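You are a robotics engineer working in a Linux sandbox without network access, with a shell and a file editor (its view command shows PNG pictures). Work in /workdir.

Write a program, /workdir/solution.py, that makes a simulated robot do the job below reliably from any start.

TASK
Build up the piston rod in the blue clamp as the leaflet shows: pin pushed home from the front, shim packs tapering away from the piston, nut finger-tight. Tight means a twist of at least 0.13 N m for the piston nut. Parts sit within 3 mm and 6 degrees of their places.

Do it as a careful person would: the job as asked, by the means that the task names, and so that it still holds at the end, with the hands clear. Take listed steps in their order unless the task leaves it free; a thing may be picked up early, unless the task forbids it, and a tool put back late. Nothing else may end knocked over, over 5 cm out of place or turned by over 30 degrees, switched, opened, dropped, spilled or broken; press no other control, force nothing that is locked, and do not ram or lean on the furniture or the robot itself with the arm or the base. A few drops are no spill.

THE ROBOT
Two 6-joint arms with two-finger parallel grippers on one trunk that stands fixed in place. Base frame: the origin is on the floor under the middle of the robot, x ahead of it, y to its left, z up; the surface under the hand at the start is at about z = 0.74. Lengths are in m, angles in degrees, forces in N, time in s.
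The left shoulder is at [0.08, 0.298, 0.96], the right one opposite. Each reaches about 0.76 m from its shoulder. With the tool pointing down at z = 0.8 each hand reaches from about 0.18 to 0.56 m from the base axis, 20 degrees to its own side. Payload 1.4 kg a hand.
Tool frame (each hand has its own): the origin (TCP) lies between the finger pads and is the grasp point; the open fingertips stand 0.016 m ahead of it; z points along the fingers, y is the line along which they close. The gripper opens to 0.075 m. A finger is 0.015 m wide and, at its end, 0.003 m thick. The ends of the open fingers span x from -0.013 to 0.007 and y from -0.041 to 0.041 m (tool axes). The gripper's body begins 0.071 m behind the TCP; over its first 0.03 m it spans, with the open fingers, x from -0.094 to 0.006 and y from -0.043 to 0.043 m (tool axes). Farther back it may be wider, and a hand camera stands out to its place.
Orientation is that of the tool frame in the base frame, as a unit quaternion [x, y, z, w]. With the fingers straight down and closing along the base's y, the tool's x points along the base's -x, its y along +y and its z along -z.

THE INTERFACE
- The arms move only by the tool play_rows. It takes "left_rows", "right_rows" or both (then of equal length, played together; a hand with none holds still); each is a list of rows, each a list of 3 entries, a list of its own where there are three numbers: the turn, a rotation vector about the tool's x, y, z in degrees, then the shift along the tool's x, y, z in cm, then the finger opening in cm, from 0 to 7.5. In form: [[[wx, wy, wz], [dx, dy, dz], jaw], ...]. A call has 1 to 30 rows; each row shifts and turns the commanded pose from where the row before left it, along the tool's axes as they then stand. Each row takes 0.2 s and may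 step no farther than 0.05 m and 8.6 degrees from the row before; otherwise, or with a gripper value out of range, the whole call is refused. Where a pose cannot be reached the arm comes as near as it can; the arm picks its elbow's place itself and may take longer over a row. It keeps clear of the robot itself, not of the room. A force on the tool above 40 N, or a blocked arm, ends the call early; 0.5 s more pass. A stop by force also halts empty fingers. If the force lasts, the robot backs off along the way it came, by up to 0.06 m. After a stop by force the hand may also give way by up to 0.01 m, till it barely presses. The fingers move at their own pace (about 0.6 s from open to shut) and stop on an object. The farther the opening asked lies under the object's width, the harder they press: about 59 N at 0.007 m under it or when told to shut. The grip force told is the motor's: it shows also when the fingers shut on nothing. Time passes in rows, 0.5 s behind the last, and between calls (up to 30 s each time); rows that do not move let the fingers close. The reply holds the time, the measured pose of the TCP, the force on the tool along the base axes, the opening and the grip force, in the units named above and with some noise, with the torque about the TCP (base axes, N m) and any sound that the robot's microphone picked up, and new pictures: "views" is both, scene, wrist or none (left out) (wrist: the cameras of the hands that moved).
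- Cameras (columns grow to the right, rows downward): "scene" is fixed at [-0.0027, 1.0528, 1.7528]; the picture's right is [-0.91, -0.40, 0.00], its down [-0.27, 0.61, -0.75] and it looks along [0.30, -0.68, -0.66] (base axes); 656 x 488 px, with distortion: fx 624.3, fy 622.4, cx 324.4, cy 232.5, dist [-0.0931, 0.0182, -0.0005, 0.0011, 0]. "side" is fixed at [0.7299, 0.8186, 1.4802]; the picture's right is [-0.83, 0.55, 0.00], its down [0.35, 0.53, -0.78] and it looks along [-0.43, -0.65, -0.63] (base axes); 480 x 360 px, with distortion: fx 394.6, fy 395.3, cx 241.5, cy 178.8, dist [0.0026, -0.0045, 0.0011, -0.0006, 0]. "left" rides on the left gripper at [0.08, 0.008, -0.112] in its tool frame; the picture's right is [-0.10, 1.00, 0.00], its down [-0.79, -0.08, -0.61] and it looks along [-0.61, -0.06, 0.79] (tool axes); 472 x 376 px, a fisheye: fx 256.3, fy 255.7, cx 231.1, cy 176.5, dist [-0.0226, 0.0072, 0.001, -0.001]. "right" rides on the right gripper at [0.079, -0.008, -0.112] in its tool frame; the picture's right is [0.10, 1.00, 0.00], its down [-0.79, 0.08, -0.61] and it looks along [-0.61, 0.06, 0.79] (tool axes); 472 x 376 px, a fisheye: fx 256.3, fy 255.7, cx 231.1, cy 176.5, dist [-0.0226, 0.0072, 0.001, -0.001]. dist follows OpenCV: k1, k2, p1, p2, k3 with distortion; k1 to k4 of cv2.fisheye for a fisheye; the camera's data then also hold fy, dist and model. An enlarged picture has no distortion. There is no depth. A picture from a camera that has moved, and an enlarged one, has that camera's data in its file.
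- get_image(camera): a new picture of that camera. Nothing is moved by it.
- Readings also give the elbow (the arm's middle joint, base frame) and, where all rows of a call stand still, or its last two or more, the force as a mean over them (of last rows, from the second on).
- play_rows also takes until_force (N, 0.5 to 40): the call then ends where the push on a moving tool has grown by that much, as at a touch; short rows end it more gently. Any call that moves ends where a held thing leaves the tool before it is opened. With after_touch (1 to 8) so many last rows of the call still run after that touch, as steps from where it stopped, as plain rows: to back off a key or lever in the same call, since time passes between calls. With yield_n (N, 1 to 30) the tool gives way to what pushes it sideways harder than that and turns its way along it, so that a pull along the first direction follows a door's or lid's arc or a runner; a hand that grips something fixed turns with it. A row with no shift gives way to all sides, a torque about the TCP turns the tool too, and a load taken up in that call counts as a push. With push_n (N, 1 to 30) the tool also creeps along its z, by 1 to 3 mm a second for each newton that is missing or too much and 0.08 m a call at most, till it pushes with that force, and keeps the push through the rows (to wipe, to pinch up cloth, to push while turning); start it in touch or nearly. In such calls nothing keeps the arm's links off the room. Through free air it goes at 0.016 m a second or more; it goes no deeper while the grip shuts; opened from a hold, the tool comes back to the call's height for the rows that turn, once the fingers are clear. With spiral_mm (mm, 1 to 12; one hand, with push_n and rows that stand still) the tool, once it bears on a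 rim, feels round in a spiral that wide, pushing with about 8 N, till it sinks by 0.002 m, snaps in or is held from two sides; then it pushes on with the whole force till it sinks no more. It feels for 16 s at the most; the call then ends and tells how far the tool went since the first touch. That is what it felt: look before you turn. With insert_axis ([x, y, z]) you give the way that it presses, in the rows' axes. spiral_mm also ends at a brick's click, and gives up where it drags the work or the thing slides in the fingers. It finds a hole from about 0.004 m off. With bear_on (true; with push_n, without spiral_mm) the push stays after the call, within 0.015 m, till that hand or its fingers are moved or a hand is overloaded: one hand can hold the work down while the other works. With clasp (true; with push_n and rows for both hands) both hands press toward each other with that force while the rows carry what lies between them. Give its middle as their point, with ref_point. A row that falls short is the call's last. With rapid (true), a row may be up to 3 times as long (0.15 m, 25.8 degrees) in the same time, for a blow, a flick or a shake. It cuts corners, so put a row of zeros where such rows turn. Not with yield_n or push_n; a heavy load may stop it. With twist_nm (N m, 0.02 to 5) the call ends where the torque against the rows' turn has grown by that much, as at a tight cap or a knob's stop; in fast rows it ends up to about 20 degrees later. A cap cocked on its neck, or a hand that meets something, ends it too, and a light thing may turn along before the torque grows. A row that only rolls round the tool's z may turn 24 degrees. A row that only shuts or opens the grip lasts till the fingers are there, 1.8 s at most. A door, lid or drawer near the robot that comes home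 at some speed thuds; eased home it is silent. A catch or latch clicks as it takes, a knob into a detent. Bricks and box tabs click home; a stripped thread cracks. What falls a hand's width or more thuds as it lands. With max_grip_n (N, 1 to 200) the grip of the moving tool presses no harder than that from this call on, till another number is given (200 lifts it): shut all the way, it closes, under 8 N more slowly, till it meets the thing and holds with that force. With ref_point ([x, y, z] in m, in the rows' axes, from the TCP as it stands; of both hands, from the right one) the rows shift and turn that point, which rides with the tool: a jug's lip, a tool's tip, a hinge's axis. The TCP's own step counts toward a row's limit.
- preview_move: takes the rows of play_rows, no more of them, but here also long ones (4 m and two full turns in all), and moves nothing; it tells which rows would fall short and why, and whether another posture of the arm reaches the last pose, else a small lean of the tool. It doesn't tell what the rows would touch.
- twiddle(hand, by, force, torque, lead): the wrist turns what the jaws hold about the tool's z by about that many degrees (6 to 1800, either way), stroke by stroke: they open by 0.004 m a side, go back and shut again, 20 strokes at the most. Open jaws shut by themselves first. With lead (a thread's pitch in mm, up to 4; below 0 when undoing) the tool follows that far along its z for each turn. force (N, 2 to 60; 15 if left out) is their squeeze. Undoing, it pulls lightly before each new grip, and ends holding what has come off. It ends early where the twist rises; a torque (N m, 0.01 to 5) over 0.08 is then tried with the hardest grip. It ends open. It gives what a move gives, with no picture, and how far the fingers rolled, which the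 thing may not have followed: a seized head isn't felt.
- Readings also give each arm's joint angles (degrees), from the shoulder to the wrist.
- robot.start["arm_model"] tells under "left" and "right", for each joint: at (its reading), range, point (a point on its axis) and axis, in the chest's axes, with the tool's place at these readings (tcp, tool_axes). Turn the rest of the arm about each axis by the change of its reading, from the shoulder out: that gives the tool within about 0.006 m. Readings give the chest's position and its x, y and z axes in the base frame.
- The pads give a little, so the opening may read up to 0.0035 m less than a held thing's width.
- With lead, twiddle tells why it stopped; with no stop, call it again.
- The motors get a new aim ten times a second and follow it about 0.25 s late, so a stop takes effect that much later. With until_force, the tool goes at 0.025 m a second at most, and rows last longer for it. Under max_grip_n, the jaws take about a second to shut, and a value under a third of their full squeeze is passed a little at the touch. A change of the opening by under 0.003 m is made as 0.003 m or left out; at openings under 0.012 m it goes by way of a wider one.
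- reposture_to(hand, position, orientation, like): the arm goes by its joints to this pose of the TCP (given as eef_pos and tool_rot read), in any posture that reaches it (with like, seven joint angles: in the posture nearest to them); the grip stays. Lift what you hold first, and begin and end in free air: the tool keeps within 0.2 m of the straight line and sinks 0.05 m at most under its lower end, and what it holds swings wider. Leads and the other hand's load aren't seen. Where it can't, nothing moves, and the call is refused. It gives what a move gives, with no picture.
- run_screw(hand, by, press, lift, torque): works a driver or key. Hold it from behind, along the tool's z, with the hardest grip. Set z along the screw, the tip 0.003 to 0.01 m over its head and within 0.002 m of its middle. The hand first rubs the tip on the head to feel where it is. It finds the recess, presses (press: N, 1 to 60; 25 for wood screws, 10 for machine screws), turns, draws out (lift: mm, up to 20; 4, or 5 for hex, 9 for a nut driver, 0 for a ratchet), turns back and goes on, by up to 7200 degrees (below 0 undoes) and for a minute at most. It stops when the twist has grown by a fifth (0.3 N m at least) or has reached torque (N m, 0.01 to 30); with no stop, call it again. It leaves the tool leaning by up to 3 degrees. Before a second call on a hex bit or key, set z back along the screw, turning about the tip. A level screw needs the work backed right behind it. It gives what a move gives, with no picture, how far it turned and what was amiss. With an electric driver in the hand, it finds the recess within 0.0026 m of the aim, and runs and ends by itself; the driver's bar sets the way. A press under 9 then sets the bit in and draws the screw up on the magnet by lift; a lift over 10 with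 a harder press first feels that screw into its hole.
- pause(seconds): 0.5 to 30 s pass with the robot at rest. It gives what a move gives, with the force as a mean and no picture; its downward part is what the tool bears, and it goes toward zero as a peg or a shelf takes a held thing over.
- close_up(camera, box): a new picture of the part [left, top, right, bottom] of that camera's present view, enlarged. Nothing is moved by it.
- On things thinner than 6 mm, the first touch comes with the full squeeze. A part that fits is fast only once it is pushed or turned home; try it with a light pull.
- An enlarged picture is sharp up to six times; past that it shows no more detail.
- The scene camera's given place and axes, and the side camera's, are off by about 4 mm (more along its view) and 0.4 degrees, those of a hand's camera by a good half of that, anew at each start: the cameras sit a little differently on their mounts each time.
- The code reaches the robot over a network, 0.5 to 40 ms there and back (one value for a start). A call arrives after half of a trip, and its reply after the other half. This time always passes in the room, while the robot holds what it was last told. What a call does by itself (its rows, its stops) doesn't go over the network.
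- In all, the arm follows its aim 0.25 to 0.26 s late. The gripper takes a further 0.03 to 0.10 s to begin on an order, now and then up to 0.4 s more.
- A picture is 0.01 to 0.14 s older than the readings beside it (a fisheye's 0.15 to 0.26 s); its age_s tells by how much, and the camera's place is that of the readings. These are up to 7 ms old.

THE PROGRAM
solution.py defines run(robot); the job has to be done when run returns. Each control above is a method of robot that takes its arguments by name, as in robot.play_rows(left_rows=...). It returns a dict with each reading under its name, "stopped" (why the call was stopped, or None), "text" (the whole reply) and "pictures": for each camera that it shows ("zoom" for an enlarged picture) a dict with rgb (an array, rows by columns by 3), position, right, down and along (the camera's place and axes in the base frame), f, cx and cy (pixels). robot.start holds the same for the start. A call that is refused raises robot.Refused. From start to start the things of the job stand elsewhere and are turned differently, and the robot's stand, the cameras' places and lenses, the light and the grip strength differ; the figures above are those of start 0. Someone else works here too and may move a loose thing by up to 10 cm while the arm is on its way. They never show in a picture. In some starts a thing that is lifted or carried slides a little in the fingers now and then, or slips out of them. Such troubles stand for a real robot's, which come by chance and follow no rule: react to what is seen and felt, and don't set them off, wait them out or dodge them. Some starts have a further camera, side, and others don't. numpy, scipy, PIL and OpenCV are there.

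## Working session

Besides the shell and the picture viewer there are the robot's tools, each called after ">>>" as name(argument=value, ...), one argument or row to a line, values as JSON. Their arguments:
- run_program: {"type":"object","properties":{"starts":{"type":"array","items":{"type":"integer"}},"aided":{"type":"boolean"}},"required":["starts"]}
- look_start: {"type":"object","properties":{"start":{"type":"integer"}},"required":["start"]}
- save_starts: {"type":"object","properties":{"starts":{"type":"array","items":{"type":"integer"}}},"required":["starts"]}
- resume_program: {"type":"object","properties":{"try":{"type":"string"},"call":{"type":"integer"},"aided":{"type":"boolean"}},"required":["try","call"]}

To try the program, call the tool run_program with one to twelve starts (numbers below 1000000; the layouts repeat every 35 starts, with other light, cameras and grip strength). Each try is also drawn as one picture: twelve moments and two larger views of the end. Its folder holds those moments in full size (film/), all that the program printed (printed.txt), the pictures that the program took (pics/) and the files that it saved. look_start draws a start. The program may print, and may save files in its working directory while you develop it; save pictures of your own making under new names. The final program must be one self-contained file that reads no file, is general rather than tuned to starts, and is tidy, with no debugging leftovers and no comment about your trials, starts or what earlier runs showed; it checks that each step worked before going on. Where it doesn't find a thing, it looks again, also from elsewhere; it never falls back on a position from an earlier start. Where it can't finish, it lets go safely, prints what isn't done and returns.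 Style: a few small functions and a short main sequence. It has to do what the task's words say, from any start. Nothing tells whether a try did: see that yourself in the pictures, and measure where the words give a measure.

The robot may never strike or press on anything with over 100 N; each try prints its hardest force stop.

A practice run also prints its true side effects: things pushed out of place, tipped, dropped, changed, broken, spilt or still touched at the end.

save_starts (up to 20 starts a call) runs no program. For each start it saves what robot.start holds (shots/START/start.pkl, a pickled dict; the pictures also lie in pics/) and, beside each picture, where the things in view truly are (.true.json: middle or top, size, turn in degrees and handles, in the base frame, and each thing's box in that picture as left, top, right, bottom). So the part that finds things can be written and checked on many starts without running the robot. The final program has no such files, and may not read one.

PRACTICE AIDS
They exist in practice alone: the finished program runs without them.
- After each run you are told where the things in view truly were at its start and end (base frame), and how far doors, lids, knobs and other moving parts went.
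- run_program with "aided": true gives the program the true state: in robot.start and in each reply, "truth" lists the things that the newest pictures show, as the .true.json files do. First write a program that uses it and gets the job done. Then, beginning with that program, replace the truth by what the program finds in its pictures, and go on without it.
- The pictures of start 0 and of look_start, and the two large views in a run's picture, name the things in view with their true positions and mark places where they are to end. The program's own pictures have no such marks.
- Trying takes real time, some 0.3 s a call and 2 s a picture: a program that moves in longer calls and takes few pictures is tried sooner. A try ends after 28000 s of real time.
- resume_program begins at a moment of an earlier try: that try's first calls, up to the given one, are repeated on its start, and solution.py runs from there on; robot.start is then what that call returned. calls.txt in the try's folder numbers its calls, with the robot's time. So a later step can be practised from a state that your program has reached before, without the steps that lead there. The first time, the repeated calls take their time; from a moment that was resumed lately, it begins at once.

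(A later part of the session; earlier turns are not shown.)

>>> run_program(
  starts=[322,323,324,325,326,327,328,329,330,331,332,333],
  aided=true,
)

```text
start 322: the program ran to its end; ended at 2236 s after 1068 calls; force stops 0; side effects: none; picture: runs/047_start322/film.png
truly, at the start (base frame, m): eyed piston rod middle [0.55, 0.376, 0.852], turned -95.0 degrees; clamp pin middle [0.541, 0.277, 0.772], turned -95.0 degrees; bump washer middle [0.553, -0.17, 0.763], turned -127.0 degrees; bump rubber middle [0.283, 0.446, 0.755], turned 71.0 degrees; end cover middle [0.243, -0.013, 0.746], turned -179.0 degrees; seal head middle [0.443, 0.211, 0.751], turned -19.0 degrees; rod seal middle [0.273, 0.517, 0.744], turned 5.0 degrees; seal keeper middle [0.394, -0.141, 0.763], turned -127.0 degrees; top-out spring middle [0.341, 0.255, 0.755], turned 92.0 degrees; spring collar middle [0.275, 0.379, 0.744], turned 14.0 degrees; stop plate middle [0.408, -0.242, 0.764], turned -127.0 degrees; small shim pack middle [0.509, -0.228, 0.763], turned -127.0 degrees; large shim pack middle [0.351, -0.198, 0.763], turned -127.0 degrees; banded piston middle [0.31, 0.326, 0.747], turned 3.0 degrees; large shim pack middle [0.452, -0.184, 0.763], turned -127.0 degrees; medium shim pack middle [0.438, -0.083, 0.763], turned -127.0 degrees
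truly, at the end (base frame, m): eyed piston rod middle [0.43, 0.08, 0.876], turned 90.0 degrees; clamp pin middle [0.419, 0.08, 0.788], turned -90.0 degrees; bump washer middle [0.553, -0.17, 0.763], turned -127.0 degrees; bump rubber middle [0.283, 0.446, 0.755], turned 71.0 degrees; end cover middle [0.43, 0.08, 0.816], turned 167.0 degrees; seal head middle [0.43, 0.08, 0.833], turned -62.0 degrees; rod seal middle [0.273, 0.517, 0.744], turned 5.0 degrees; seal keeper middle [0.394, -0.141, 0.763], turned -127.0 degrees; top-out spring middle [0.43, 0.079, 0.855], turned 71.0 degrees; spring collar middle [0.275, 0.379, 0.744], turned 14.0 degrees; stop plate middle [0.408, -0.242, 0.764], turned -127.0 degrees; small shim pack middle [0.509, -0.228, 0.763], turned -127.0 degrees; large shim pack middle [0.351, -0.198, 0.763], turned -127.0 degrees; banded piston middle [0.309, 0.326, 0.747], turned 3.0 degrees; large shim pack middle [0.452, -0.184, 0.763], turned -127.0 degrees; medium shim pack middle [0.438, -0.083, 0.763], turned -127.0 degrees

start 323: the program ran to its end; ended at 1618 s after 1173 calls; force stops 0; side effects: none; picture: runs/047_start323/film.png
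truly, at the start (base frame, m): eyed piston rod middle [0.496, 0.342, 0.852], turned -61.0 degrees; clamp pin middle [0.546, 0.255, 0.772], turned -61.0 degrees; bump washer middle [0.527, -0.239, 0.763], turned -81.0 degrees; bump rubber middle [0.436, 0.107, 0.755], turned -157.0 degrees; end cover middle [0.372, -0.074, 0.746], turned 87.0 degrees; seal head middle [0.316, 0.047, 0.751], turned -107.0 degrees; rod seal middle [0.598, -0.15, 0.744], turned 13.0 degrees; seal keeper middle [0.397, -0.334, 0.763], turned -81.0 degrees; top-out spring middle [0.627, -0.065, 0.755], turned -112.0 degrees; spring collar middle [0.273, 0.422, 0.744], turned 126.0 degrees; stop plate middle [0.48, -0.393, 0.764], turned -81.0 degrees; small shim pack middle [0.539, -0.31, 0.763], turned -81.0 degrees; large shim pack middle [0.409, -0.405, 0.763], turned -81.0 degrees; banded piston middle [0.34, 0.145, 0.747], turned 71.0 degrees; large shim pack middle [0.468, -0.322, 0.763], turned -81.0 degrees; medium shim pack middle [0.385, -0.263, 0.763], turned -81.0 degrees
truly, at the end (base frame, m): eyed piston rod middle [0.48, -0.02, 0.876], turned 90.0 degrees; clamp pin middle [0.469, -0.02, 0.788], turned -89.0 degrees; bump washer middle [0.527, -0.239, 0.763], turned -81.0 degrees; bump rubber middle [0.48, -0.02, 0.825], turned -162.0 degrees; end cover middle [0.48, -0.02, 0.846], turned 103.0 degrees; seal head middle [0.48, -0.02, 0.863], turned -178.0 degrees; rod seal middle [0.48, -0.02, 0.874], turned -56.0 degrees; seal keeper middle [0.397, -0.334, 0.763], turned -81.0 degrees; top-out spring middle [0.627, -0.065, 0.755], turned -112.0 degrees; spring collar middle [0.273, 0.422, 0.744], turned 126.0 degrees; stop plate middle [0.48, -0.393, 0.764], turned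 -81.0 degrees; small shim pack middle [0.539, -0.31, 0.763], turned -81.0 degrees; large shim pack middle [0.409, -0.405, 0.763], turned -81.0 degrees; banded piston middle [0.34, 0.145, 0.747], turned 71.0 degrees; large shim pack middle [0.468, -0.322, 0.763], turned -81.0 degrees; medium shim pack middle [0.385, -0.263, 0.763], turned -81.0 degrees

start 324: the program ran to its end; ended at 1614 s after 1158 calls; force stops 0; side effects: none; picture: runs/047_start324/film.png
truly, at the start (base frame, m): eyed piston rod middle [0.447, 0.324, 0.852], turned -100.0 degrees; clamp pin middle [0.43, 0.225, 0.772], turned -100.0 degrees; bump washer middle [0.545, -0.182, 0.763], turned -97.0 degrees; bump rubber middle [0.276, 0.237, 0.755], turned 73.0 degrees; end cover middle [0.56, 0.025, 0.746], turned -115.0 degrees; seal head middle [0.482, 0.474, 0.751], turned -50.0 degrees; rod seal middle [0.324, 0.362, 0.744], turned -47.0 degrees; seal keeper middle [0.393, -0.236, 0.763], turned -97.0 degrees; top-out spring middle [0.361, 0.017, 0.755], turned 89.0 degrees; spring collar middle [0.226, 0.093, 0.744], turned 54.0 degrees; stop plate middle [0.456, -0.316, 0.764], turned -97.0 degrees; small shim pack middle [0.536, -0.254, 0.763], turned -97.0 degrees; large shim pack middle [0.384, -0.307, 0.763], turned -97.0 degrees; banded piston middle [0.297, 0.146, 0.747], turned 106.0 degrees; large shim pack middle [0.464, -0.245, 0.763], turned -97.0 degrees; medium shim pack middle [0.402, -0.165, 0.763], turned -97.0 degrees
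truly, at the end (base frame, m): eyed piston rod middle [0.43, 0.03, 0.876], turned -90.0 degrees; clamp pin middle [0.413, 0.03, 0.788], turned 90.0 degrees; bump washer middle [0.545, -0.185, 0.763], turned -98.0 degrees; bump rubber middle [0.43, 0.03, 0.825], turned 40.0 degrees; end cover middle [0.43, 0.03, 0.846], turned -39.0 degrees; seal head middle [0.482, 0.474, 0.751], turned -50.0 degrees; rod seal middle [0.43, 0.03, 0.856], turned -119.0 degrees; seal keeper middle [0.393, -0.237, 0.763], turned -98.0 degrees; top-out spring middle [0.361, 0.017, 0.755], turned 89.0 degrees; spring collar middle [0.226, 0.093, 0.744], turned 54.0 degrees; stop plate middle [0.43, 0.03, 0.936], turned 107.0 degrees; small shim pack middle [0.536, -0.256, 0.763], turned -98.0 degrees; large shim pack middle [0.43, 0.03, 0.939], turned -90.0 degrees; banded piston middle [0.296, 0.147, 0.747], turned 104.0 degrees; large shim pack middle [0.464, -0.247, 0.763], turned -98.0 degrees; medium shim pack middle [0.402, -0.166, 0.763], turned -98.0 degrees

start 325: the program ran to its end; ended at 1748 s after 1173 calls; force stops 0; side effects: none; picture: runs/047_start325/film.png
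truly, at the start (base frame, m): eyed piston rod middle [0.592, 0.362, 0.852], turned -91.0 degrees; clamp pin middle [0.592, 0.262, 0.772], turned -91.0 degrees; bump washer middle [0.608, -0.209, 0.763], turned -103.0 degrees; bump rubber middle [0.405, 0.122, 0.755], turned 20.0 degrees; end cover middle [0.484, 0.156, 0.746], turned -135.0 degrees; seal head middle [0.401, 0.266, 0.751], turned 79.0 degrees; rod seal middle [0.484, 0.036, 0.744], turned 167.0 degrees; seal keeper middle [0.452, -0.248, 0.763], turned -103.0 degrees; top-out spring middle [0.579, 0.161, 0.755], turned -64.0 degrees; spring collar middle [0.432, 0.414, 0.744], turned -173.0 degrees; stop plate middle [0.507, -0.334, 0.764], turned -103.0 degrees; small shim pack middle [0.593, -0.28, 0.763], turned -103.0 degrees; large shim pack middle [0.436, -0.319, 0.763], turned -103.0 degrees; banded piston middle [0.477, 0.255, 0.747], turned -117.0 degrees; large shim pack middle [0.522, -0.264, 0.763], turned -103.0 degrees; medium shim pack middle [0.468, -0.178, 0.763], turned -103.0 degrees
truly, at the end (base frame, m): eyed piston rod middle [0.58, 0.03, 0.876], turned -90.0 degrees; clamp pin middle [0.569, 0.03, 0.788], turned -89.0 degrees; bump washer middle [0.58, 0.03, 0.811], turned 78.0 degrees; bump rubber middle [0.58, 0.03, 0.828], turned 21.0 degrees; end cover middle [0.58, 0.03, 0.849], turned 82.0 degrees; seal head middle [0.401, 0.266, 0.751], turned 79.0 degrees; rod seal middle [0.484, 0.036, 0.744], turned 167.0 degrees; seal keeper middle [0.452, -0.248, 0.763], turned -103.0 degrees; top-out spring middle [0.579, 0.161, 0.755], turned -64.0 degrees; spring collar middle [0.432, 0.414, 0.744], turned -173.0 degrees; stop plate middle [0.506, -0.334, 0.764], turned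 -103.0 degrees; small shim pack middle [0.592, -0.28, 0.763], turned -103.0 degrees; large shim pack middle [0.436, -0.319, 0.763], turned -103.0 degrees; banded piston middle [0.477, 0.255, 0.747], turned -117.0 degrees; large shim pack middle [0.522, -0.264, 0.763], turned -103.0 degrees; medium shim pack middle [0.58, 0.03, 0.935], turned -34.0 degrees

start 326: the program ran to its end; ended at 2326 s after 857 calls; force stops 0; side effects: vr cap on the floor; picture: runs/047_start326/film.png
truly, at the start (base frame, m): eyed piston rod middle [0.573, 0.205, 0.852], turned -79.0 degrees; clamp pin middle [0.592, 0.107, 0.772], turned -79.0 degrees; bump washer middle [0.533, -0.214, 0.763], turned -96.0 degrees; bump rubber middle [0.48, 0.465, 0.755], turned 26.0 degrees; end cover middle [0.371, -0.073, 0.746], turned 33.0 degrees; seal head middle [0.401, 0.079, 0.751], turned 9.0 degrees; rod seal middle [0.284, 0.327, 0.744], turned 147.0 degrees; seal keeper middle [0.382, -0.27, 0.763], turned -96.0 degrees; top-out spring middle [0.303, -0.026, 0.755], turned 68.0 degrees; spring collar middle [0.291, 0.147, 0.744], turned 164.0 degrees; stop plate middle [0.445, -0.35, 0.764], turned -96.0 degrees; small shim pack middle [0.525, -0.286, 0.763], turned -96.0 degrees; large shim pack middle [0.374, -0.342, 0.763], turned -96.0 degrees; banded piston middle [0.355, 0.159, 0.747], turned -24.0 degrees; large shim pack middle [0.453, -0.278, 0.763], turned -96.0 degrees; medium shim pack middle [0.389, -0.199, 0.763], turned -96.0 degrees
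truly, at the end (base frame, m): eyed piston rod middle [0.48, -0.02, 0.876], turned -90.0 degrees; clamp pin middle [0.469, -0.02, 0.788], turned 90.0 degrees; bump washer middle [0.533, -0.214, 0.763], turned -96.0 degrees; bump rubber middle [0.48, 0.465, 0.755], turned 26.0 degrees; end cover middle [0.385, -0.392, 0.006], turned 172.0 degrees; seal head middle [0.401, 0.079, 0.751], turned 9.0 degrees; rod seal middle [0.284, 0.327, 0.744], turned 147.0 degrees; seal keeper middle [0.382, -0.27, 0.763], turned -96.0 degrees; top-out spring middle [0.282, -0.024, 0.755], turned 65.0 degrees; spring collar middle [0.291, 0.147, 0.744], turned 164.0 degrees; stop plate middle [0.445, -0.35, 0.764], turned -96.0 degrees; small shim pack middle [0.525, -0.286, 0.763], turned -96.0 degrees; large shim pack middle [0.374, -0.342, 0.763], turned -96.0 degrees; banded piston middle [0.355, 0.159, 0.747], turned -24.0 degrees; large shim pack middle [0.453, -0.278, 0.763], turned -96.0 degrees; medium shim pack middle [0.389, -0.199, 0.763], turned -96.0 degrees

start 327: the program ran to its end; ended at 1381 s after 1072 calls; force stops 0; side effects: none; picture: runs/047_start327/film.png
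truly, at the start (base frame, m): eyed piston rod middle [0.429, 0.311, 0.852], turned -66.0 degrees; clamp pin middle [0.47, 0.22, 0.772], turned -66.0 degrees; bump washer middle [0.519, -0.213, 0.763], turned -84.0 degrees; bump rubber middle [0.373, 0.113, 0.755], turned 18.0 degrees; end cover middle [0.313, -0.067, 0.746], turned 80.0 degrees; seal head middle [0.262, 0.09, 0.751], turned 119.0 degrees; rod seal middle [0.556, -0.098, 0.744], turned 5.0 degrees; seal keeper middle [0.383, -0.301, 0.763], turned -84.0 degrees; top-out spring middle [0.287, 0.003, 0.755], turned -132.0 degrees; spring collar middle [0.267, 0.26, 0.744], turned 70.0 degrees; stop plate middle [0.463, -0.364, 0.764], turned -84.0 degrees; small shim pack middle [0.527, -0.285, 0.763], turned -84.0 degrees; large shim pack middle [0.391, -0.372, 0.763], turned -84.0 degrees; banded piston middle [0.275, 0.182, 0.747], turned -58.0 degrees; large shim pack middle [0.455, -0.293, 0.763], turned -84.0 degrees; medium shim pack middle [0.376, -0.229, 0.763], turned -84.0 degrees
truly, at the end (base frame, m): eyed piston rod middle [0.43, -0.02, 0.876], turned 90.0 degrees; clamp pin middle [0.419, -0.02, 0.788], turned -90.0 degrees; bump washer middle [0.43, -0.02, 0.811], turned -130.0 degrees; bump rubber middle [0.38, 0.095, 0.755], turned 3.0 degrees; end cover middle [0.43, -0.02, 0.819], turned 75.0 degrees; seal head middle [0.43, -0.02, 0.836], turned 112.0 degrees; rod seal middle [0.556, -0.098, 0.744], turned 5.0 degrees; seal keeper middle [0.43, -0.02, 0.848], turned -44.0 degrees; top-out spring middle [0.287, 0.003, 0.755], turned -132.0 degrees; spring collar middle [0.267, 0.26, 0.744], turned 70.0 degrees; stop plate middle [0.463, -0.364, 0.764], turned -84.0 degrees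; small shim pack middle [0.527, -0.285, 0.763], turned -84.0 degrees; large shim pack middle [0.392, -0.372, 0.763], turned -84.0 degrees; banded piston middle [0.275, 0.182, 0.747], turned -58.0 degrees; large shim pack middle [0.455, -0.293, 0.763], turned -84.0 degrees; medium shim pack middle [0.43, -0.02, 0.935], turned -76.0 degrees

start 328: the program ran to its end; ended at 845 s after 657 calls; force stops 0; side effects: none; picture: runs/047_start328/film.png
truly, at the start (base frame, m): eyed piston rod middle [0.427, 0.345, 0.852], turned -57.0 degrees; clamp pin middle [0.483, 0.262, 0.772], turned -57.0 degrees; bump washer middle [0.565, -0.138, 0.763], turned -94.0 degrees; bump rubber middle [0.292, 0.545, 0.755], turned -88.0 degrees; end cover middle [0.593, 0.037, 0.746], turned -118.0 degrees; seal head middle [0.207, 0.402, 0.751], turned -135.0 degrees; rod seal middle [0.237, 0.076, 0.744], turned 172.0 degrees; seal keeper middle [0.416, -0.199, 0.763], turned -94.0 degrees; top-out spring middle [0.344, 0.043, 0.755], turned -40.0 degrees; spring collar middle [0.325, 0.113, 0.744], turned 162.0 degrees; stop plate middle [0.482, -0.276, 0.764], turned -94.0 degrees; small shim pack middle [0.559, -0.21, 0.763], turned -94.0 degrees; large shim pack middle [0.41, -0.271, 0.763], turned -94.0 degrees; banded piston middle [0.301, 0.232, 0.747], turned -95.0 degrees; large shim pack middle [0.488, -0.205, 0.763], turned -94.0 degrees; medium shim pack middle [0.421, -0.127, 0.763], turned -94.0 degrees
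truly, at the end (base frame, m): eyed piston rod middle [0.43, 0.08, 0.876], turned -90.0 degrees; clamp pin middle [0.419, 0.08, 0.788], turned -90.0 degrees; bump washer middle [0.565, -0.139, 0.763], turned -94.0 degrees; bump rubber middle [0.43, 0.08, 0.825], turned -105.0 degrees; end cover middle [0.593, 0.037, 0.746], turned -118.0 degrees; seal head middle [0.43, 0.08, 0.851], turned 145.0 degrees; rod seal middle [0.238, 0.077, 0.744], turned 173.0 degrees; seal keeper middle [0.43, 0.08, 0.863], turned -143.0 degrees; top-out spring middle [0.344, 0.043, 0.755], turned -40.0 degrees; spring collar middle [0.325, 0.113, 0.744], turned 162.0 degrees; stop plate middle [0.482, -0.277, 0.764], turned -94.0 degrees; small shim pack middle [0.559, -0.21, 0.763], turned -94.0 degrees; large shim pack middle [0.41, -0.271, 0.763], turned -94.0 degrees; banded piston middle [0.301, 0.232, 0.747], turned -95.0 degrees; large shim pack middle [0.488, -0.205, 0.763], turned -94.0 degrees; medium shim pack middle [0.422, -0.127, 0.763], turned -94.0 degrees

start 329: the program ran to its end; ended at 1374 s after 1026 calls; force stops 0; side effects: none; picture: runs/047_start329/film.png
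truly, at the start (base frame, m): eyed piston rod middle [0.597, 0.36, 0.852], turned -87.0 degrees; clamp pin middle [0.604, 0.26, 0.772], turned -87.0 degrees; bump washer middle [0.539, -0.112, 0.763], turned -91.0 degrees; bump rubber middle [0.592, 0.492, 0.755], turned 75.0 degrees; end cover middle [0.392, -0.014, 0.746], turned 107.0 degrees; seal head middle [0.493, 0.304, 0.751], turned -70.0 degrees; rod seal middle [0.614, 0.173, 0.744], turned -71.0 degrees; seal keeper middle [0.393, -0.181, 0.763], turned -91.0 degrees; top-out spring middle [0.747, 0.213, 0.755], turned -134.0 degrees; spring collar middle [0.358, 0.428, 0.744], turned 91.0 degrees; stop plate middle [0.463, -0.254, 0.764], turned -91.0 degrees; small shim pack middle [0.537, -0.184, 0.763], turned -91.0 degrees; large shim pack middle [0.391, -0.253, 0.763], turned -91.0 degrees; banded piston middle [0.375, 0.219, 0.747], turned -90.0 degrees; large shim pack middle [0.465, -0.182, 0.763], turned -91.0 degrees; medium shim pack middle [0.395, -0.109, 0.763], turned -91.0 degrees
truly, at the end (base frame, m): eyed piston rod middle [0.53, 0.03, 0.876], turned -90.0 degrees; clamp pin middle [0.518, 0.03, 0.788], turned -90.0 degrees; bump washer middle [0.539, -0.112, 0.763], turned -91.0 degrees; bump rubber middle [0.53, 0.03, 0.825], turned 21.0 degrees; end cover middle [0.53, 0.03, 0.846], turned 171.0 degrees; seal head middle [0.493, 0.304, 0.751], turned -70.0 degrees; rod seal middle [0.614, 0.173, 0.744], turned -71.0 degrees; seal keeper middle [0.393, -0.181, 0.763], turned -91.0 degrees; top-out spring middle [0.747, 0.213, 0.755], turned -134.0 degrees; spring collar middle [0.53, 0.03, 0.856], turned 6.0 degrees; stop plate middle [0.463, -0.254, 0.764], turned -91.0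 degrees; small shim pack middle [0.53, 0.03, 0.935], turned 41.0 degrees; large shim pack middle [0.391, -0.253, 0.763], turned -91.0 degrees; banded piston middle [0.375, 0.219, 0.747], turned -90.0 degrees; large shim pack middle [0.468, -0.179, 0.764], turned -93.0 degrees; medium shim pack middle [0.395, -0.109, 0.763], turned -91.0 degrees

start 330: the program ran to its end; ended at 815 s after 557 calls; force stops 0; side effects: vr head is still touched; picture: runs/047_start330/film.png
truly, at the start (base frame, m): eyed piston rod middle [0.43, 0.397, 0.852], turned -94.0 degrees; clamp pin middle [0.424, 0.297, 0.772], turned -94.0 degrees; bump washer middle [0.341, -0.118, 0.763], turned -52.0 degrees; bump rubber middle [0.258, 0.114, 0.755], turned -40.0 degrees; end cover middle [0.488, 0.049, 0.746], turned 73.0 degrees; seal head middle [0.267, 0.533, 0.751], turned -37.0 degrees; rod seal middle [0.279, 0.05, 0.744], turned -90.0 degrees; seal keeper middle [0.272, -0.263, 0.763], turned -52.0 degrees; top-out spring middle [0.377, 0.21, 0.755], turned -75.0 degrees; spring collar middle [0.535, 0.251, 0.744], turned -155.0 degrees; stop plate middle [0.373, -0.276, 0.764], turned -52.0 degrees; small shim pack middle [0.385, -0.175, 0.763], turned -52.0 degrees; large shim pack middle [0.316, -0.32, 0.763], turned -52.0 degrees; banded piston middle [0.216, 0.306, 0.747], turned -99.0 degrees; large shim pack middle [0.328, -0.219, 0.763], turned -52.0 degrees; medium shim pack middle [0.227, -0.206, 0.763], turned -52.0 degrees
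truly, at the end (base frame, m): eyed piston rod middle [0.38, 0.08, 0.876], turned -90.0 degrees; clamp pin middle [0.369, 0.08, 0.788], turned -90.0 degrees; bump washer middle [0.341, -0.118, 0.763], turned -52.0 degrees; bump rubber middle [0.38, 0.08, 0.825], turned -28.0 degrees; end cover middle [0.477, 0.042, 0.746], turned 70.0 degrees; seal head middle [0.235, 0.417, 1.022], turned 31.0 degrees; rod seal middle [0.279, 0.05, 0.744], turned -90.0 degrees; seal keeper middle [0.272, -0.263, 0.763], turned -52.0 degrees; top-out spring middle [0.377, 0.21, 0.755], turned -75.0 degrees; spring collar middle [0.535, 0.251, 0.744], turned -155.0 degrees; stop plate middle [0.373, -0.276, 0.764], turned -52.0 degrees; small shim pack middle [0.385, -0.175, 0.763], turned -52.0 degrees; large shim pack middle [0.316, -0.32, 0.763], turned -52.0 degrees; banded piston middle [0.216, 0.306, 0.747], turned -99.0 degrees; large shim pack middle [0.328, -0.219, 0.763], turned -52.0 degrees; medium shim pack middle [0.227, -0.206, 0.763], turned -52.0 degrees
Not done: no clear way for the left arm | still loose: seal head, bump washer, end cover, rod seal, seal keeper, spring, spring collar, stop plate, small blue shims, large blue shims, piston, large silver shims, medium silver shims, small silver shims, nut washer, nut
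Not done: no clear way for the left arm | still loose: seal head, bump washer, end cover, rod seal, seal keeper, spring, spring collar, stop plate, small blue shims, large blue shims, piston, large silver shims, medium silver shims, small silver shims, nut washer, nut

start 331: the program ran to its end; ended at 1436 s after 928 calls; force stops 0; side effects: none; picture: runs/047_start331/film.png
truly, at the start (base frame, m): eyed piston rod middle [0.544, 0.411, 0.852], turned -107.0 degrees; clamp pin middle [0.516, 0.315, 0.772], turned -107.0 degrees; bump washer middle [0.647, -0.168, 0.763], turned -111.0 degrees; bump rubber middle [0.671, 0.068, 0.755], turned 162.0 degrees; end cover middle [0.404, 0.473, 0.746], turned -151.0 degrees; seal head middle [0.499, 0.566, 0.751], turned -126.0 degrees; rod seal middle [0.423, 0.041, 0.744], turned 39.0 degrees; seal keeper middle [0.486, -0.185, 0.763], turned -111.0 degrees; top-out spring middle [0.317, 0.032, 0.755], turned 32.0 degrees; spring collar middle [0.785, 0.349, 0.744], turned -148.0 degrees; stop plate middle [0.528, -0.277, 0.764], turned -111.0 degrees; small shim pack middle [0.621, -0.235, 0.763], turned -111.0 degrees; large shim pack middle [0.461, -0.252, 0.763], turned -111.0 degrees; banded piston middle [0.394, 0.239, 0.747], turned -66.0 degrees; large shim pack middle [0.554, -0.21, 0.763], turned -111.0 degrees; medium shim pack middle [0.512, -0.117, 0.763], turned -111.0 degrees
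truly, at the end (base frame, m): eyed piston rod middle [0.53, 0.08, 0.876], turned -90.0 degrees; clamp pin middle [0.519, 0.08, 0.788], turned 90.0 degrees; bump washer middle [0.647, -0.168, 0.763], turned -111.0 degrees; bump rubber middle [0.53, 0.08, 0.825], turned 178.0 degrees; end cover middle [0.404, 0.473, 0.746], turned -151.0 degrees; seal head middle [0.53, 0.08, 0.851], turned -178.0 degrees; rod seal middle [0.423, 0.041, 0.744], turned 39.0 degrees; seal keeper middle [0.486, -0.185, 0.763], turned -111.0 degrees; top-out spring middle [0.317, 0.032, 0.755], turned 32.0 degrees; spring collar middle [0.785, 0.349, 0.744], turned -148.0 degrees; stop plate middle [0.528, -0.277, 0.764], turned -111.0 degrees; small shim pack middle [0.621, -0.235, 0.763], turned -111.0 degrees; large shim pack middle [0.461, -0.252, 0.763], turned -111.0 degrees; banded piston middle [0.394, 0.239, 0.747], turned -66.0 degrees; large shim pack middle [0.554, -0.21, 0.763], turned -111.0 degrees; medium shim pack middle [0.512, -0.117, 0.763], turned -111.0 degrees

start 332: the program ran to its end; ended at 1700 s after 1132 calls; force stops 0; side effects: none; picture: runs/047_start332/film.png
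truly, at the start (base frame, m): eyed piston rod middle [0.588, 0.451, 0.852], turned -88.0 degrees; clamp pin middle [0.592, 0.351, 0.772], turned -88.0 degrees; bump washer middle [0.537, -0.059, 0.763], turned -97.0 degrees; bump rubber middle [0.39, 0.192, 0.755], turned 74.0 degrees; end cover middle [0.433, 0.264, 0.746], turned 8.0 degrees; seal head middle [0.29, 0.538, 0.751], turned 32.0 degrees; rod seal middle [0.35, 0.466, 0.744], turned -58.0 degrees; seal keeper middle [0.386, -0.112, 0.763], turned -97.0 degrees; top-out spring middle [0.366, 0.048, 0.755], turned -130.0 degrees; spring collar middle [0.298, 0.35, 0.744], turned -82.0 degrees; stop plate middle [0.448, -0.193, 0.764], turned -97.0 degrees; small shim pack middle [0.528, -0.13, 0.763], turned -97.0 degrees; large shim pack middle [0.377, -0.184, 0.763], turned -97.0 degrees; banded piston middle [0.351, 0.263, 0.747], turned -50.0 degrees; large shim pack middle [0.457, -0.121, 0.763], turned -97.0 degrees; medium shim pack middle [0.394, -0.041, 0.763], turned -97.0 degrees
truly, at the end (base frame, m): eyed piston rod middle [0.48, 0.13, 0.876], turned -90.0 degrees; clamp pin middle [0.468, 0.13, 0.788], turned -89.0 degrees; bump washer middle [0.534, -0.056, 0.763], turned -96.0 degrees; bump rubber middle [0.48, 0.13, 0.825], turned 88.0 degrees; end cover middle [0.48, 0.13, 0.846], turned 12.0 degrees; seal head middle [0.29, 0.538, 0.751], turned 32.0 degrees; rod seal middle [0.35, 0.466, 0.744], turned -58.0 degrees; seal keeper middle [0.383, -0.111, 0.763], turned -96.0 degrees; top-out spring middle [0.366, 0.048, 0.755], turned -130.0 degrees; spring collar middle [0.298, 0.35, 0.744], turned -82.0 degrees; stop plate middle [0.447, -0.191, 0.764], turned -96.0 degrees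; small shim pack middle [0.526, -0.127, 0.763], turned -96.0 degrees; large shim pack middle [0.375, -0.183, 0.763], turned -96.0 degrees; banded piston middle [0.351, 0.263, 0.747], turned -50.0 degrees; large shim pack middle [0.48, 0.13, 0.935], turned -59.0 degrees; medium shim pack middle [0.391, -0.041, 0.763], turned -94.0 degrees

start 333: the program ran to its end; ended at 1335 s after 972 calls; force stops 0; side effects: none; picture: runs/047_start333/film.png
truly, at the start (base frame, m): eyed piston rod middle [0.474, 0.362, 0.852], turned -83.0 degrees; clamp pin middle [0.486, 0.262, 0.772], turned -83.0 degrees; bump washer middle [0.426, -0.162, 0.763], turned -103.0 degrees; bump rubber middle [0.329, 0.147, 0.755], turned -113.0 degrees; end cover middle [0.512, 0.126, 0.746], turned -42.0 degrees; seal head middle [0.294, 0.437, 0.751], turned -180.0 degrees; rod seal middle [0.333, 0.329, 0.744], turned 79.0 degrees; seal keeper middle [0.269, -0.2, 0.763], turned -103.0 degrees; top-out spring middle [0.375, 0.46, 0.755], turned 55.0 degrees; spring collar middle [0.527, 0.056, 0.744], turned -22.0 degrees; stop plate middle [0.323, -0.286, 0.764], turned -103.0 degrees; small shim pack middle [0.41, -0.232, 0.763], turned -103.0 degrees; large shim pack middle [0.253, -0.27, 0.763], turned -103.0 degrees; banded piston middle [0.315, 0.262, 0.747], turned 61.0 degrees; large shim pack middle [0.34, -0.216, 0.763], turned -103.0 degrees; medium shim pack middle [0.285, -0.13, 0.763], turned -103.0 degrees
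truly, at the end (base frame, m): eyed piston rod middle [0.43, 0.03, 0.876], turned 90.0 degrees; clamp pin middle [0.419, 0.03, 0.788], turned -90.0 degrees; bump washer middle [0.426, -0.162, 0.763], turned -103.0 degrees; bump rubber middle [0.43, 0.03, 0.825], turned -152.0 degrees; end cover middle [0.43, 0.03, 0.846], turned -56.0 degrees; seal head middle [0.43, 0.03, 0.863], turned 131.0 degrees; rod seal middle [0.328, 0.328, 0.744], turned 86.0 degrees; seal keeper middle [0.269, -0.2, 0.763], turned -103.0 degrees; top-out spring middle [0.375, 0.46, 0.755], turned 55.0 degrees; spring collar middle [0.527, 0.056, 0.744], turned -22.0 degrees; stop plate middle [0.324, -0.286, 0.764], turned -103.0 degrees; small shim pack middle [0.41, -0.232, 0.763], turned -103.0 degrees; large shim pack middle [0.253, -0.27, 0.763], turned -103.0 degrees; banded piston middle [0.43, 0.03, 0.941], turned -89.0 degrees; large shim pack middle [0.43, 0.03, 0.949], turned -160.0 degrees; medium shim pack middle [0.285, -0.13, 0.763], turned -103.0 degrees
```

```bash
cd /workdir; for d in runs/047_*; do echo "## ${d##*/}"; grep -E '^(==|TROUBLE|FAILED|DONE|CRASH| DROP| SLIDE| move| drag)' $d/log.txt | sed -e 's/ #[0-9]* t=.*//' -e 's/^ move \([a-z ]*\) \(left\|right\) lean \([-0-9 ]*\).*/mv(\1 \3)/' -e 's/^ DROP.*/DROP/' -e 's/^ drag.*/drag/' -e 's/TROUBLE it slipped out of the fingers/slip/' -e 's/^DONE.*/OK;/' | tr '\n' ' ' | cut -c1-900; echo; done
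```

```text
## 047_start322
== rod 0 DROP slip == rod 1 OK; == pin 0 OK; == end cover 0 DROP slip == end cover 1 OK; == seal head 0 DROP slip == seal head 1 OK; == spring 0 DROP slip == spring 1 TROUBLE it does not sit right == spring 2 TROUBLE it was not found == spring 3 TROUBLE it was not found FAILED spring: it was not found 

## 047_start323
== rod 0 slip == rod 1 mv(rod 30 30 ) TROUBLE it is no longer where it was == rod 2 TROUBLE it is no longer where it was == rod 3 OK; == pin 0 OK; == bump rubber 0 DROP slip == bump rubber 1 OK; == end cover 0 DROP slip == end cover 1 OK; == seal head 0 DROP slip == seal head 1 OK; == rod seal 0 DROP slip == rod seal 1 mv(rod seal -35 49 ) TROUBLE the grip missed it == rod seal 2 mv(rod seal -35 49 ) OK; 

## 047_start324
== rod 0 OK; == pin 0 DROP slip == pin 1 mv(pin 30 30 ) OK; == bump rubber 0 DROP slip == bump rubber 1 OK; == end cover 0 DROP slip == end cover 1 mv(end cover 52 -35 ) mv(end cover 49 -35 ) TROUBLE it is no longer where it was == end cover 2 OK; == rod seal 0 DROP slip == rod seal 1 TROUBLE it is no longer where it was == rod seal 2 OK; == stop plate 0 DROP slip == stop plate 1 mv(stop plate 45 45 ) OK; == large blue shims 0 DROP slip == large blue shims 1 OK; 

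## 047_start325
== rod 0 OK; == pin 0 OK; == bump washer 0 DROP slip == bump washer 1 mv(bump washer 45 49 ) OK; == bump rubber 0 DROP slip == bump rubber 1 OK; == end cover 0 DROP slip == end cover 1 mv(end cover -35 52 ) mv(end cover -25 49 ) TROUBLE it is no longer where it was == end cover 2 OK; == medium silver shims 0 DROP slip == medium silver shims 1 OK; == small silver shims 0 DROP slip == small silver shims 1 mv(small silver shims 30 30 ) TROUBLE it is no longer where it was == small silver shims 2 mv(small silver shims 30 30 ) TROUBLE it is no longer where it was == small silver shims 3 mv(small silver shims 30 30 ) TROUBLE it is no longer where it was FAILED small silver shims: it is no longer where it was 

## 047_start326
== rod 0 OK; == pin 0 DROP slip == pin 1 OK; == end cover 0 DROP slip == end cover 1 TROUBLE it was not found == end cover 2 TROUBLE it was not found == end cover 3 TROUBLE it was not found FAILED end cover: it was not found 

## 047_start327
== rod 0 DROP slip == rod 1 mv(rod -15 -15 ) OK; == pin 0 OK; == bump washer 0 DROP slip == bump washer 1 mv(bump washer -0 15 ) OK; == end cover 0 DROP slip == end cover 1 OK; == seal head 0 DROP slip == seal head 1 OK; == seal keeper 0 DROP slip == seal keeper 1 OK; == medium silver shims 0 DROP slip == medium silver shims 1 OK; 

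## 047_start328
== rod 0  SLIDE 0.04408246341278586 DROP slip == rod 1 mv(rod -0 0 ) OK; == pin 0 OK; == bump rubber 0 DROP slip == bump rubber 1 OK; == seal head 0 mv(seal head -25 -25 ) OK; == seal keeper 0 DROP slip == seal keeper 1 OK; 

## 047_start329
== rod 0 OK; == pin 0 OK; == bump rubber 0 DROP slip == bump rubber 1 OK; == end cover 0 DROP slip == end cover 1 mv(end cover 45 -35 ) mv(end cover 49 -35 ) TROUBLE it is no longer where it was == end cover 2 OK; == spring collar 0 DROP slip == spring collar 1 OK; == small blue shims 0 DROP slip == small blue shims 1 mv(small blue shims 45 45 ) OK; == small silver shims 0 DROP slip == small silver shims 1 mv(small silver shims 30 49 ) OK; 

## 047_start330
== rod 0 DROP slip == rod 1 mv(rod -0 -0 ) OK; == pin 0 OK; == bump rubber 0 DROP slip == bump rubber 1 mv(bump rubber -25 -0 ) OK; == seal head 0 DROP slip == seal head 1 mv(seal head 45 45 ) TROUBLE no clear way for the left arm == seal head 2 TROUBLE no clear way for the left arm == seal head 3 TROUBLE no clear way for the left arm FAILED seal head: no clear way for the left arm 

## 047_start331
== rod 0 DROP slip == rod 1 drag drag drag drag drag drag drag drag drag drag drag drag TROUBLE it could not be brought to hand == rod 2 mv(rod 15 15 ) OK; == pin 0 DROP slip == pin 1 OK; == bump rubber 0 mv(bump rubber 52 49 ) DROP slip == bump rubber 1 OK; == seal head 0 DROP slip == seal head 1 OK; 

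## 047_start332
== rod 0 OK; == pin 0 OK; == bump rubber 0 DROP slip == bump rubber 1 OK; == end cover 0 DROP slip == end cover 1 OK; == large silver shims 0 DROP slip == large silver shims 1 mv(large silver shims 45 45 ) TROUBLE the grip missed it == large silver shims 2 mv(large silver shims 30 30 ) OK; == nut washer 0 TROUBLE it is no longer where it was == nut washer 1 TROUBLE the grip missed it == nut washer 2 mv(nut washer 15 15 ) DROP slip == nut washer 3 OK; 

## 047_start333
== rod 0 DROP slip == rod 1 OK; == pin 0 OK; == bump rubber 0 DROP slip == bump rubber 1 OK; == end cover 0 DROP slip == end cover 1 OK; == seal head 0 DROP slip == seal head 1 mv(seal head 49 -25 ) mv(seal head 52 -25 ) OK; == piston 0 DROP slip == piston 1 OK; == large silver shims 0 DROP slip == large silver shims 1 OK; 
```

```bash
cd /workdir; sed -n '/== pin 1/,/== bump rubber 0/p' runs/047_start324/log.txt | cut -c1-220 | tail -32; echo ======; sed -n '/== seal head 1/,$p' runs/047_start330/log.txt | cut -c1-260 | head -30
```

```text
== pin 1 #172 t=201 real=519 cpu=69
survey #220 t=245 real=734 cpu=101 missing [] {}
 truth [0.323, -0.161, 0.751] 129 [0.736, 0.767]
STASH seek220 #220 t=245 real=734 cpu=101
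  look left 0.24 35 0
  look right 0.24 35 0
 seek [ 0.3466 -0.16    0.75  ] 2 score 0.77 (array([ 0.3271, -0.1633,  0.7506]), 'tilt 93') #227 t=289 real=898 cpu=132
 move pin right lean 30 30 [ 28.  20. 141. -10.  -9.  16.] [ 40.  29. 122.  23.  29. -78.] [ 0.3511 -0.1592  0.7651] [ 0.2879 -0.0492  0.7651]
 sight [ 4.1 -1.4 -0.8][-1.4 -3.4 -3. ] 0.85 col 1.4
 sight [ 0.5  0.2 -0.3][-0.2 -0.   0.1] 0.81 col 3.6
 grip #238 err [ 0.1 -0.3 -0.5] rot [-0.1  0.4 -0.5] F [-0.1  0.4 -0.8] w 0.0205 51.9
 down #250 err [ 0.1  1.4 -1.3] rot [ 0.1 -0.4 -0. ] F [0.  0.1 0.6] w 0.0205 52.1
 plan left lean 22 22 [-57.  36. 110.  12.  -1.   3.] [-47.  29. 110.  26.  17. -45.] [ 0.285  -0.0443  0.7645] [0.3338 0.0321 0.8008]
 sight [-2.1 -1.1  0.9][-2.1  0.1 -0.7] 0.93 col 1.5
 sight [-0.1 -0.5 -0.3][ 3.4 -0.2  0. ] 0.84 col 2.9
 grip #264 err [ 0.6 -0.5 -0.2] rot [0.1 0.1 0.1] F [-0.5  1.3  0.9] w 0.0205 52.1
 in hand [ 0.9  0.2 -0.3][ 0.4 -0.1  0.1] 0.93
 mark [-1.6 -1.5 -0.8][-0.3 -0.1 -0.3] 0.72 
 in hand [ 0.2 -0.  -0.1][ 0.4 -0.   0. ] 0.95
 mark [-1.5 -1.5 -0.5][-0.2 -0.3 -0.4] 0.69 
 hover #281 err [-2.2  0.2  0.2] rot [ 0.1 -0.2 -0.1] F [-0.4  0.3 -0.9] w 0.0205 51.8
 slid left -0.6 #287 err [22.9  0.5  0.4] rot [ 0.  -0.1  0.1] F [-1.2  1.7 -0.1] w 0.0205 51.7
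 mark [ 0.5 -2.1 -0.5][-0.1 -0.3  0.1] 0.67 
 seat [-27.3   1.   -0.4][ 0.  -1.  -0.6] 0.79
pin gap 27.3 #294 t=399 real=999 cpu=142
 push left 30 40 [-54.  22. 147. -38.  24. -10.]
 pushed #312 err [-2.6 -1.7  2.1] rot [ 0.5  1.1 -0.9] F [-0.6 -1.1  0.4] w 0.0 36.8
 mark [-0.3 -0.6  0.1][-0.1 -0.2  0.2] 0.59 
 seat [0.5 0.4 0.3][ 0.  -0.7 -0.3] 0.9
pin gap -0.5 #318 t=421 real=1020 cpu=144
DONE pin #318 t=421 real=1020 cpu=144
== bump rubber 0 #318 t=421 real=1020 cpu=144
======
== seal head 1 #481 t=673 real=1609 cpu=227
survey #529 t=719 real=1778 cpu=253 missing [] {}
 truth [0.59, 0.074, 0.76] 90 [0.74, 0.78]
STASH seek529 #529 t=719 real=1778 cpu=253
  look right 0.24 35 0
  look left 0.24 35 -25
 seek [0.5665 0.0818 0.75  ] 2 score 0.73 (array([0.5828, 0.0749, 0.7604]), 'tilt 90') #536 t=758 real=1897 cpu=276
 move seal head left lean 45 45 [-27.  51.  89.  -3.  17. -18.] [-50.  44. 104.  -7.  24. -26.] [0.5768 0.0752 0.7692] [ 0.4236 -0.0562  0.7692]
 sight [ 2.3  3.6 -3.8][-0.1 -0.   1.5] 0.82 col 2.2
 sight [ 0.1  0.3 -0.4][-0.1  0.1  1.1] 0.77 col 2.5
 grip #552 err [-0.1  1.  -0.9] rot [-0.2 -0.1  0. ] F [-0.4  0.5  0.3] w 0.0392 21.6
TROUBLE no clear way for the left arm #556 t=808 real=1961 cpu=281
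== seal head 2 #556 t=808 real=1961 cpu=281
TROUBLE no clear way for the left arm #556 t=808 real=1964 cpu=282
== seal head 3 #556 t=808 real=1964 cpu=282
TROUBLE no clear way for the left arm #556 t=808 real=1967 cpu=283
FAILED seal head: no clear way for the left arm #556 t=808 real=1967 cpu=283
END #557 t=815 real=1984 cpu=284
```

```bash
cd /workdir; sed -n '/== small silver shims 0/,$p' runs/047_start325/log.txt | grep -v '  look' | cut -c1-230 | head -60
```

```text
== small silver shims 0 #924 t=1280 real=2616 cpu=384
 plan right lean 50 50 [-14.  43. 108. -15.  28. -26.] [32. 42. 57. 31.  0. -0.] [ 0.5649 -0.3616  0.7733] [0.5768 0.0217 0.9883]
 sight [-0.2  1.2 -3.5][-0.5 -0.3 -1. ] 0.95 col 0.4
 sight [-0.7 -0.2  0.1][-0.  -0.9 -1.8] 0.87 col 1.0
 grip #934 err [-0.   0.2 -0.3] rot [-0.  -0.   0.6] F [-0.4 -0.4 -1.2] w 0.02 22.5
 DROP at row 1 of 13
 dropped near [0.6096, -0.2577, 0.8958]
  !#938 play_rows {} STOP injected: the held thing left the tool []
TROUBLE it slipped out of the fingers #938 t=1299 real=2642 cpu=385
== small silver shims 1 #938 t=1299 real=2642 cpu=385
survey #986 t=1342 real=2702 cpu=402 missing [] {}
STASH seek986 #986 t=1342 real=2702 cpu=402
 seek [ 0.5989 -0.2211  0.75  ] 2 score 0.46 (array([ 0.6069, -0.2167,  0.7503]), 'tilt 41') #992 t=1366 real=2724 cpu=408
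 seek [ 0.5989 -0.2211  0.75  ] 2 score 0.39 (array([ 0.6083, -0.2162,  0.7502]), 'tilt 70') #992 t=1366 real=2729 cpu=412
 seek [ 0.5698 -0.3584  0.7596] 2 score 0.32 (array([ 0.5802, -0.3593,  0.7541]), 'tilt 64') #998 t=1382 real=2752 cpu=417
 seek [ 0.5698 -0.3584  0.7596] 2 score 0.41 (array([ 0.5691, -0.3112,  0.7726]), 'tilt 0') #998 t=1382 real=2765 cpu=422
 seek [ 0.5977 -0.311   0.75  ] 2 score 0.71 (array([ 0.5971, -0.3077,  0.7471]), 'tilt 1') #1004 t=1398 real=2793 cpu=429
 seek [ 0.5977 -0.311   0.75  ] 2 score 0.54 (array([ 0.5867, -0.289 ,  0.7601]), 'tilt 1') #1004 t=1398 real=2813 cpu=436
 seek [0.6219 0.36   0.75  ] 2 score 0.43 (array([0.592 , 0.3493, 0.766 ]), 'tilt 48') #1011 t=1422 real=2840 cpu=441
 seek [0.6219 0.36   0.75  ] 2 score 0.43 (array([0.5999, 0.3459, 0.7577]), 'tilt 90') #1011 t=1422 real=2852 cpu=446
 seek [0.7693 0.36   0.75  ] 1 score 0.56 (array([0.7454, 0.3459, 0.7643]), 'tilt 38') #1014 t=1435 real=2862 cpu=448
 seek [0.7693 0.36   0.75  ] 1 score 0.58 (array([0.7697, 0.3471, 0.7682]), 'tilt 86') #1014 t=1435 real=2864 cpu=450
 seek [0.5449 0.0279 0.75  ] 2 score 0.57 (array([0.5474, 0.0272, 0.7489]), 'tilt 44') #1021 t=1451 real=2883 cpu=455
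 seek [0.5449 0.0279 0.75  ] 2 score 0.38 (array([0.5303, 0.0157, 0.7638]), 'tilt 20') #1021 t=1451 real=2893 cpu=461
 move small silver shims right lean 30 30 [  3.  57.  72.  28. -20.  40.] [ 34.  38. 112.   1.  -2.   3.] [ 0.5944 -0.3054  0.7654] [ 0.4295 -0.0565  0.7596]
 sight [ 13.2   7.5 -17.3][-0.1  2.5  1.3] 0.46 col 2.7
TROUBLE it is no longer where it was #1025 t=1478 real=2922 cpu=469
== small silver shims 2 #1025 t=1478 real=2922 cpu=469
survey #1073 t=1522 real=3001 cpu=488 missing [] {}
STASH seek1073 #1073 t=1522 real=3001 cpu=488
 seek [ 0.5971 -0.3077  0.7471] 2 score 0.71 (array([ 0.5964, -0.3078,  0.7475]), 'tilt 2') #1079 t=1548 real=3039 cpu=495
 seek [ 0.5971 -0.3077  0.7471] 2 score 0.57 (array([ 0.5862, -0.2893,  0.7606]), 'tilt 0') #1079 t=1548 real=3057 cpu=501
 seek [0.5533 0.396  0.75  ] 2 score 0.38 (array([0.5474, 0.3997, 0.75  ]), 'tilt 65') #1086 t=1569 real=3085 cpu=506
 seek [0.5533 0.396  0.75  ] 2 score 0.37 (array([0.5486, 0.3981, 0.7477]), 'tilt 42') #1086 t=1569 real=3093 cpu=510
 seek [0.5701 0.2599 0.75  ] 2 score 0.32 (array([0.5674, 0.2589, 0.7648]), 'tilt 0') #1092 t=1585 real=3112 cpu=515
 seek [0.5701 0.2599 0.75  ] 2 score 0.32 (array([0.5709, 0.2587, 0.7631]), 'tilt 25') #1092 t=1585 real=3118 cpu=519
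 seek [0.6157 0.3984 0.75  ] 2 score 0.41 (array([0.6046, 0.4078, 0.748 ]), 'tilt 44') #1098 t=1600 real=3132 cpu=523
 seek [0.6157 0.3984 0.75  ] 2 score 0.42 (array([0.5981, 0.3732, 0.7631]), 'tilt 89') #1098 t=1600 real=3137 cpu=527
 seek [0.6037 0.2563 0.75  ] 2 score 0.51 (array([0.6186, 0.2654, 0.7551]), 'tilt 90') #1104 t=1615 real=3156 cpu=532
 seek [0.6037 0.2563 0.75  ] 2 score 0.34 (array([0.6062, 0.2523, 0.7655]), 'tilt 89') #1104 t=1615 real=3161 cpu=537
 seek [0.63   0.2563 0.75  ] 2 score 0.50 (array([0.6211, 0.2677, 0.7531]), 'tilt 89') #1110 t=1631 real=3176 cpu=541
 seek [0.63   0.2563 0.75  ] 2 score 0.36 (array([0.6109, 0.245 , 0.7531]), 'tilt 89') #1110 t=1631 real=3180 cpu=545
 move small silver shims right lean 30 30 [  3.  56.  73.  28. -20.  40.] [ 34.  38. 112.   1.  -2.   3.] [ 0.5937 -0.3055  0.7658] [ 0.4295 -0.0565  0.7596]
 sight [ 1.1  8.  -5.5][ 9.6  1.4 -0.5] 0.46 col 3.8
TROUBLE it is no longer where it was #1114 t=1654 real=3202 cpu=552
== small silver shims 3 #1114 t=1654 real=3202 cpu=552
survey #1162 t=1698 real=3270 cpu=571 missing [] {}
STASH seek1162 #1162 t=1698 real=3270 cpu=571
 seek [ 0.5964 -0.3078  0.7475] 2 score 0.73 (array([ 0.5963, -0.3078,  0.7475]), 'tilt 1') #1168 t=1724 real=3294 cpu=578
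 move small silver shims right lean 30 30 [  3.  59.  67.  35. -24.  50.] [ 34.  38. 112.   1.  -2.   3.] [ 0.5941 -0.3051  0.7658] [ 0.4295 -0.0565  0.7596]
 sight [  7.7  11.5 -14.9][-1.7  2.2 -2.5] 0.5 col 2.8
TROUBLE it is no longer where it was #1172 t=1744 real=3323 cpu=586
FAILED small silver shims: it is no longer where it was #1172 t=1744 real=3323 cpu=586
END #1173 t=1747 real=3325 cpu=586
```

```bash
cd /workdir/dev; ls ../runs/047_start325 | grep -E '^(100[0-4]|1025|1114).*'; cat pm.py; python3 pm.py 3 .7 '047_start325:100[1-4]_near:raw' '047_start325:1025_*' '047_start324:0318_*' '047_start324:0317_*' '047_start324:0316_*'; grep -n 'truth\|^==\|pin' ../runs/047_start324/log.txt | sed -n '8,60p' | cut -c1-120
```

```text
1001_near.jpg
1001_near.pkl
1004_near.jpg
1004_near.pkl
1025_smallsilvershims_sight.jpg
1025_smallsilvershims_sight.pkl
1114_smallsilvershims_sight.jpg
1114_smallsilvershims_sight.pkl
# python3 pm.py cols scale run:pattern[:raw]...  montage over several runs
from dv import *
ims=[]
for a in sys.argv[3:]:
  r,p,*raw=a.split(':')
  for f in sorted(glob.glob(f'/workdir/runs/{r}/{p}.pkl')):
    j=f[:-4]+'.jpg'
    im=np.array(Image.open(j)) if glob.glob(j) and not raw else (255*(load(f)['pic']['rgb']/255)**.8).astype(np.uint8)
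    im=im[::-1,::-1].copy();cv2.putText(im,r.split('start')[-1]+' '+f.split('/')[-1][:4],(4,462),0,.9,(255,0,255),2);ims.append(im)
mont(ims,'/workdir/tmp/a.jpg',int(sys.argv[1]),float(sys.argv[2]))
64:DONE pin #318 t=421 real=1020 cpu=144
65:== bump rubber 0 #318 t=421 real=1020 cpu=144
74:== bump rubber 1 #335 t=447 real=1047 cpu=145
76: truth [0.298, 0.007, 0.755] 0 [0.74, 0.77]
97:== end cover 0 #450 t=610 real=1444 cpu=196
106:== end cover 1 #468 t=634 real=1471 cpu=198
108: truth [0.57, -0.119, 0.746] 180 [0.74, 0.752]
121:== end cover 2 #569 t=794 real=1873 cpu=255
123: truth [0.298, -0.042, 0.746] 0 [0.74, 0.752]
147:== rod seal 0 #686 t=991 real=2233 cpu=340
156:== rod seal 1 #700 t=1011 real=2253 cpu=341
158: truth [0.44, 0.187, 0.754] 0 [0.75, 0.759]
166:== rod seal 2 #759 t=1113 real=2458 cpu=378
168: truth [0.428, 0.215, 0.754] 0 [0.75, 0.759]
187:== stop plate 0 #864 t=1247 real=2668 cpu=410
196:== stop plate 1 #884 t=1271 real=2694 cpu=411
198: truth [0.503, 0.03, 0.742] 0 [0.74, 0.744]
220:== large blue shims 0 #1038 t=1459 real=2963 cpu=452
229:== large blue shims 1 #1054 t=1479 real=2984 cpu=452
231: truth [0.442, -0.157, 0.751] 0 [0.75, 0.752]
232: truth [0.464, -0.247, 0.763] 0 [0.762, 0.764]
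```

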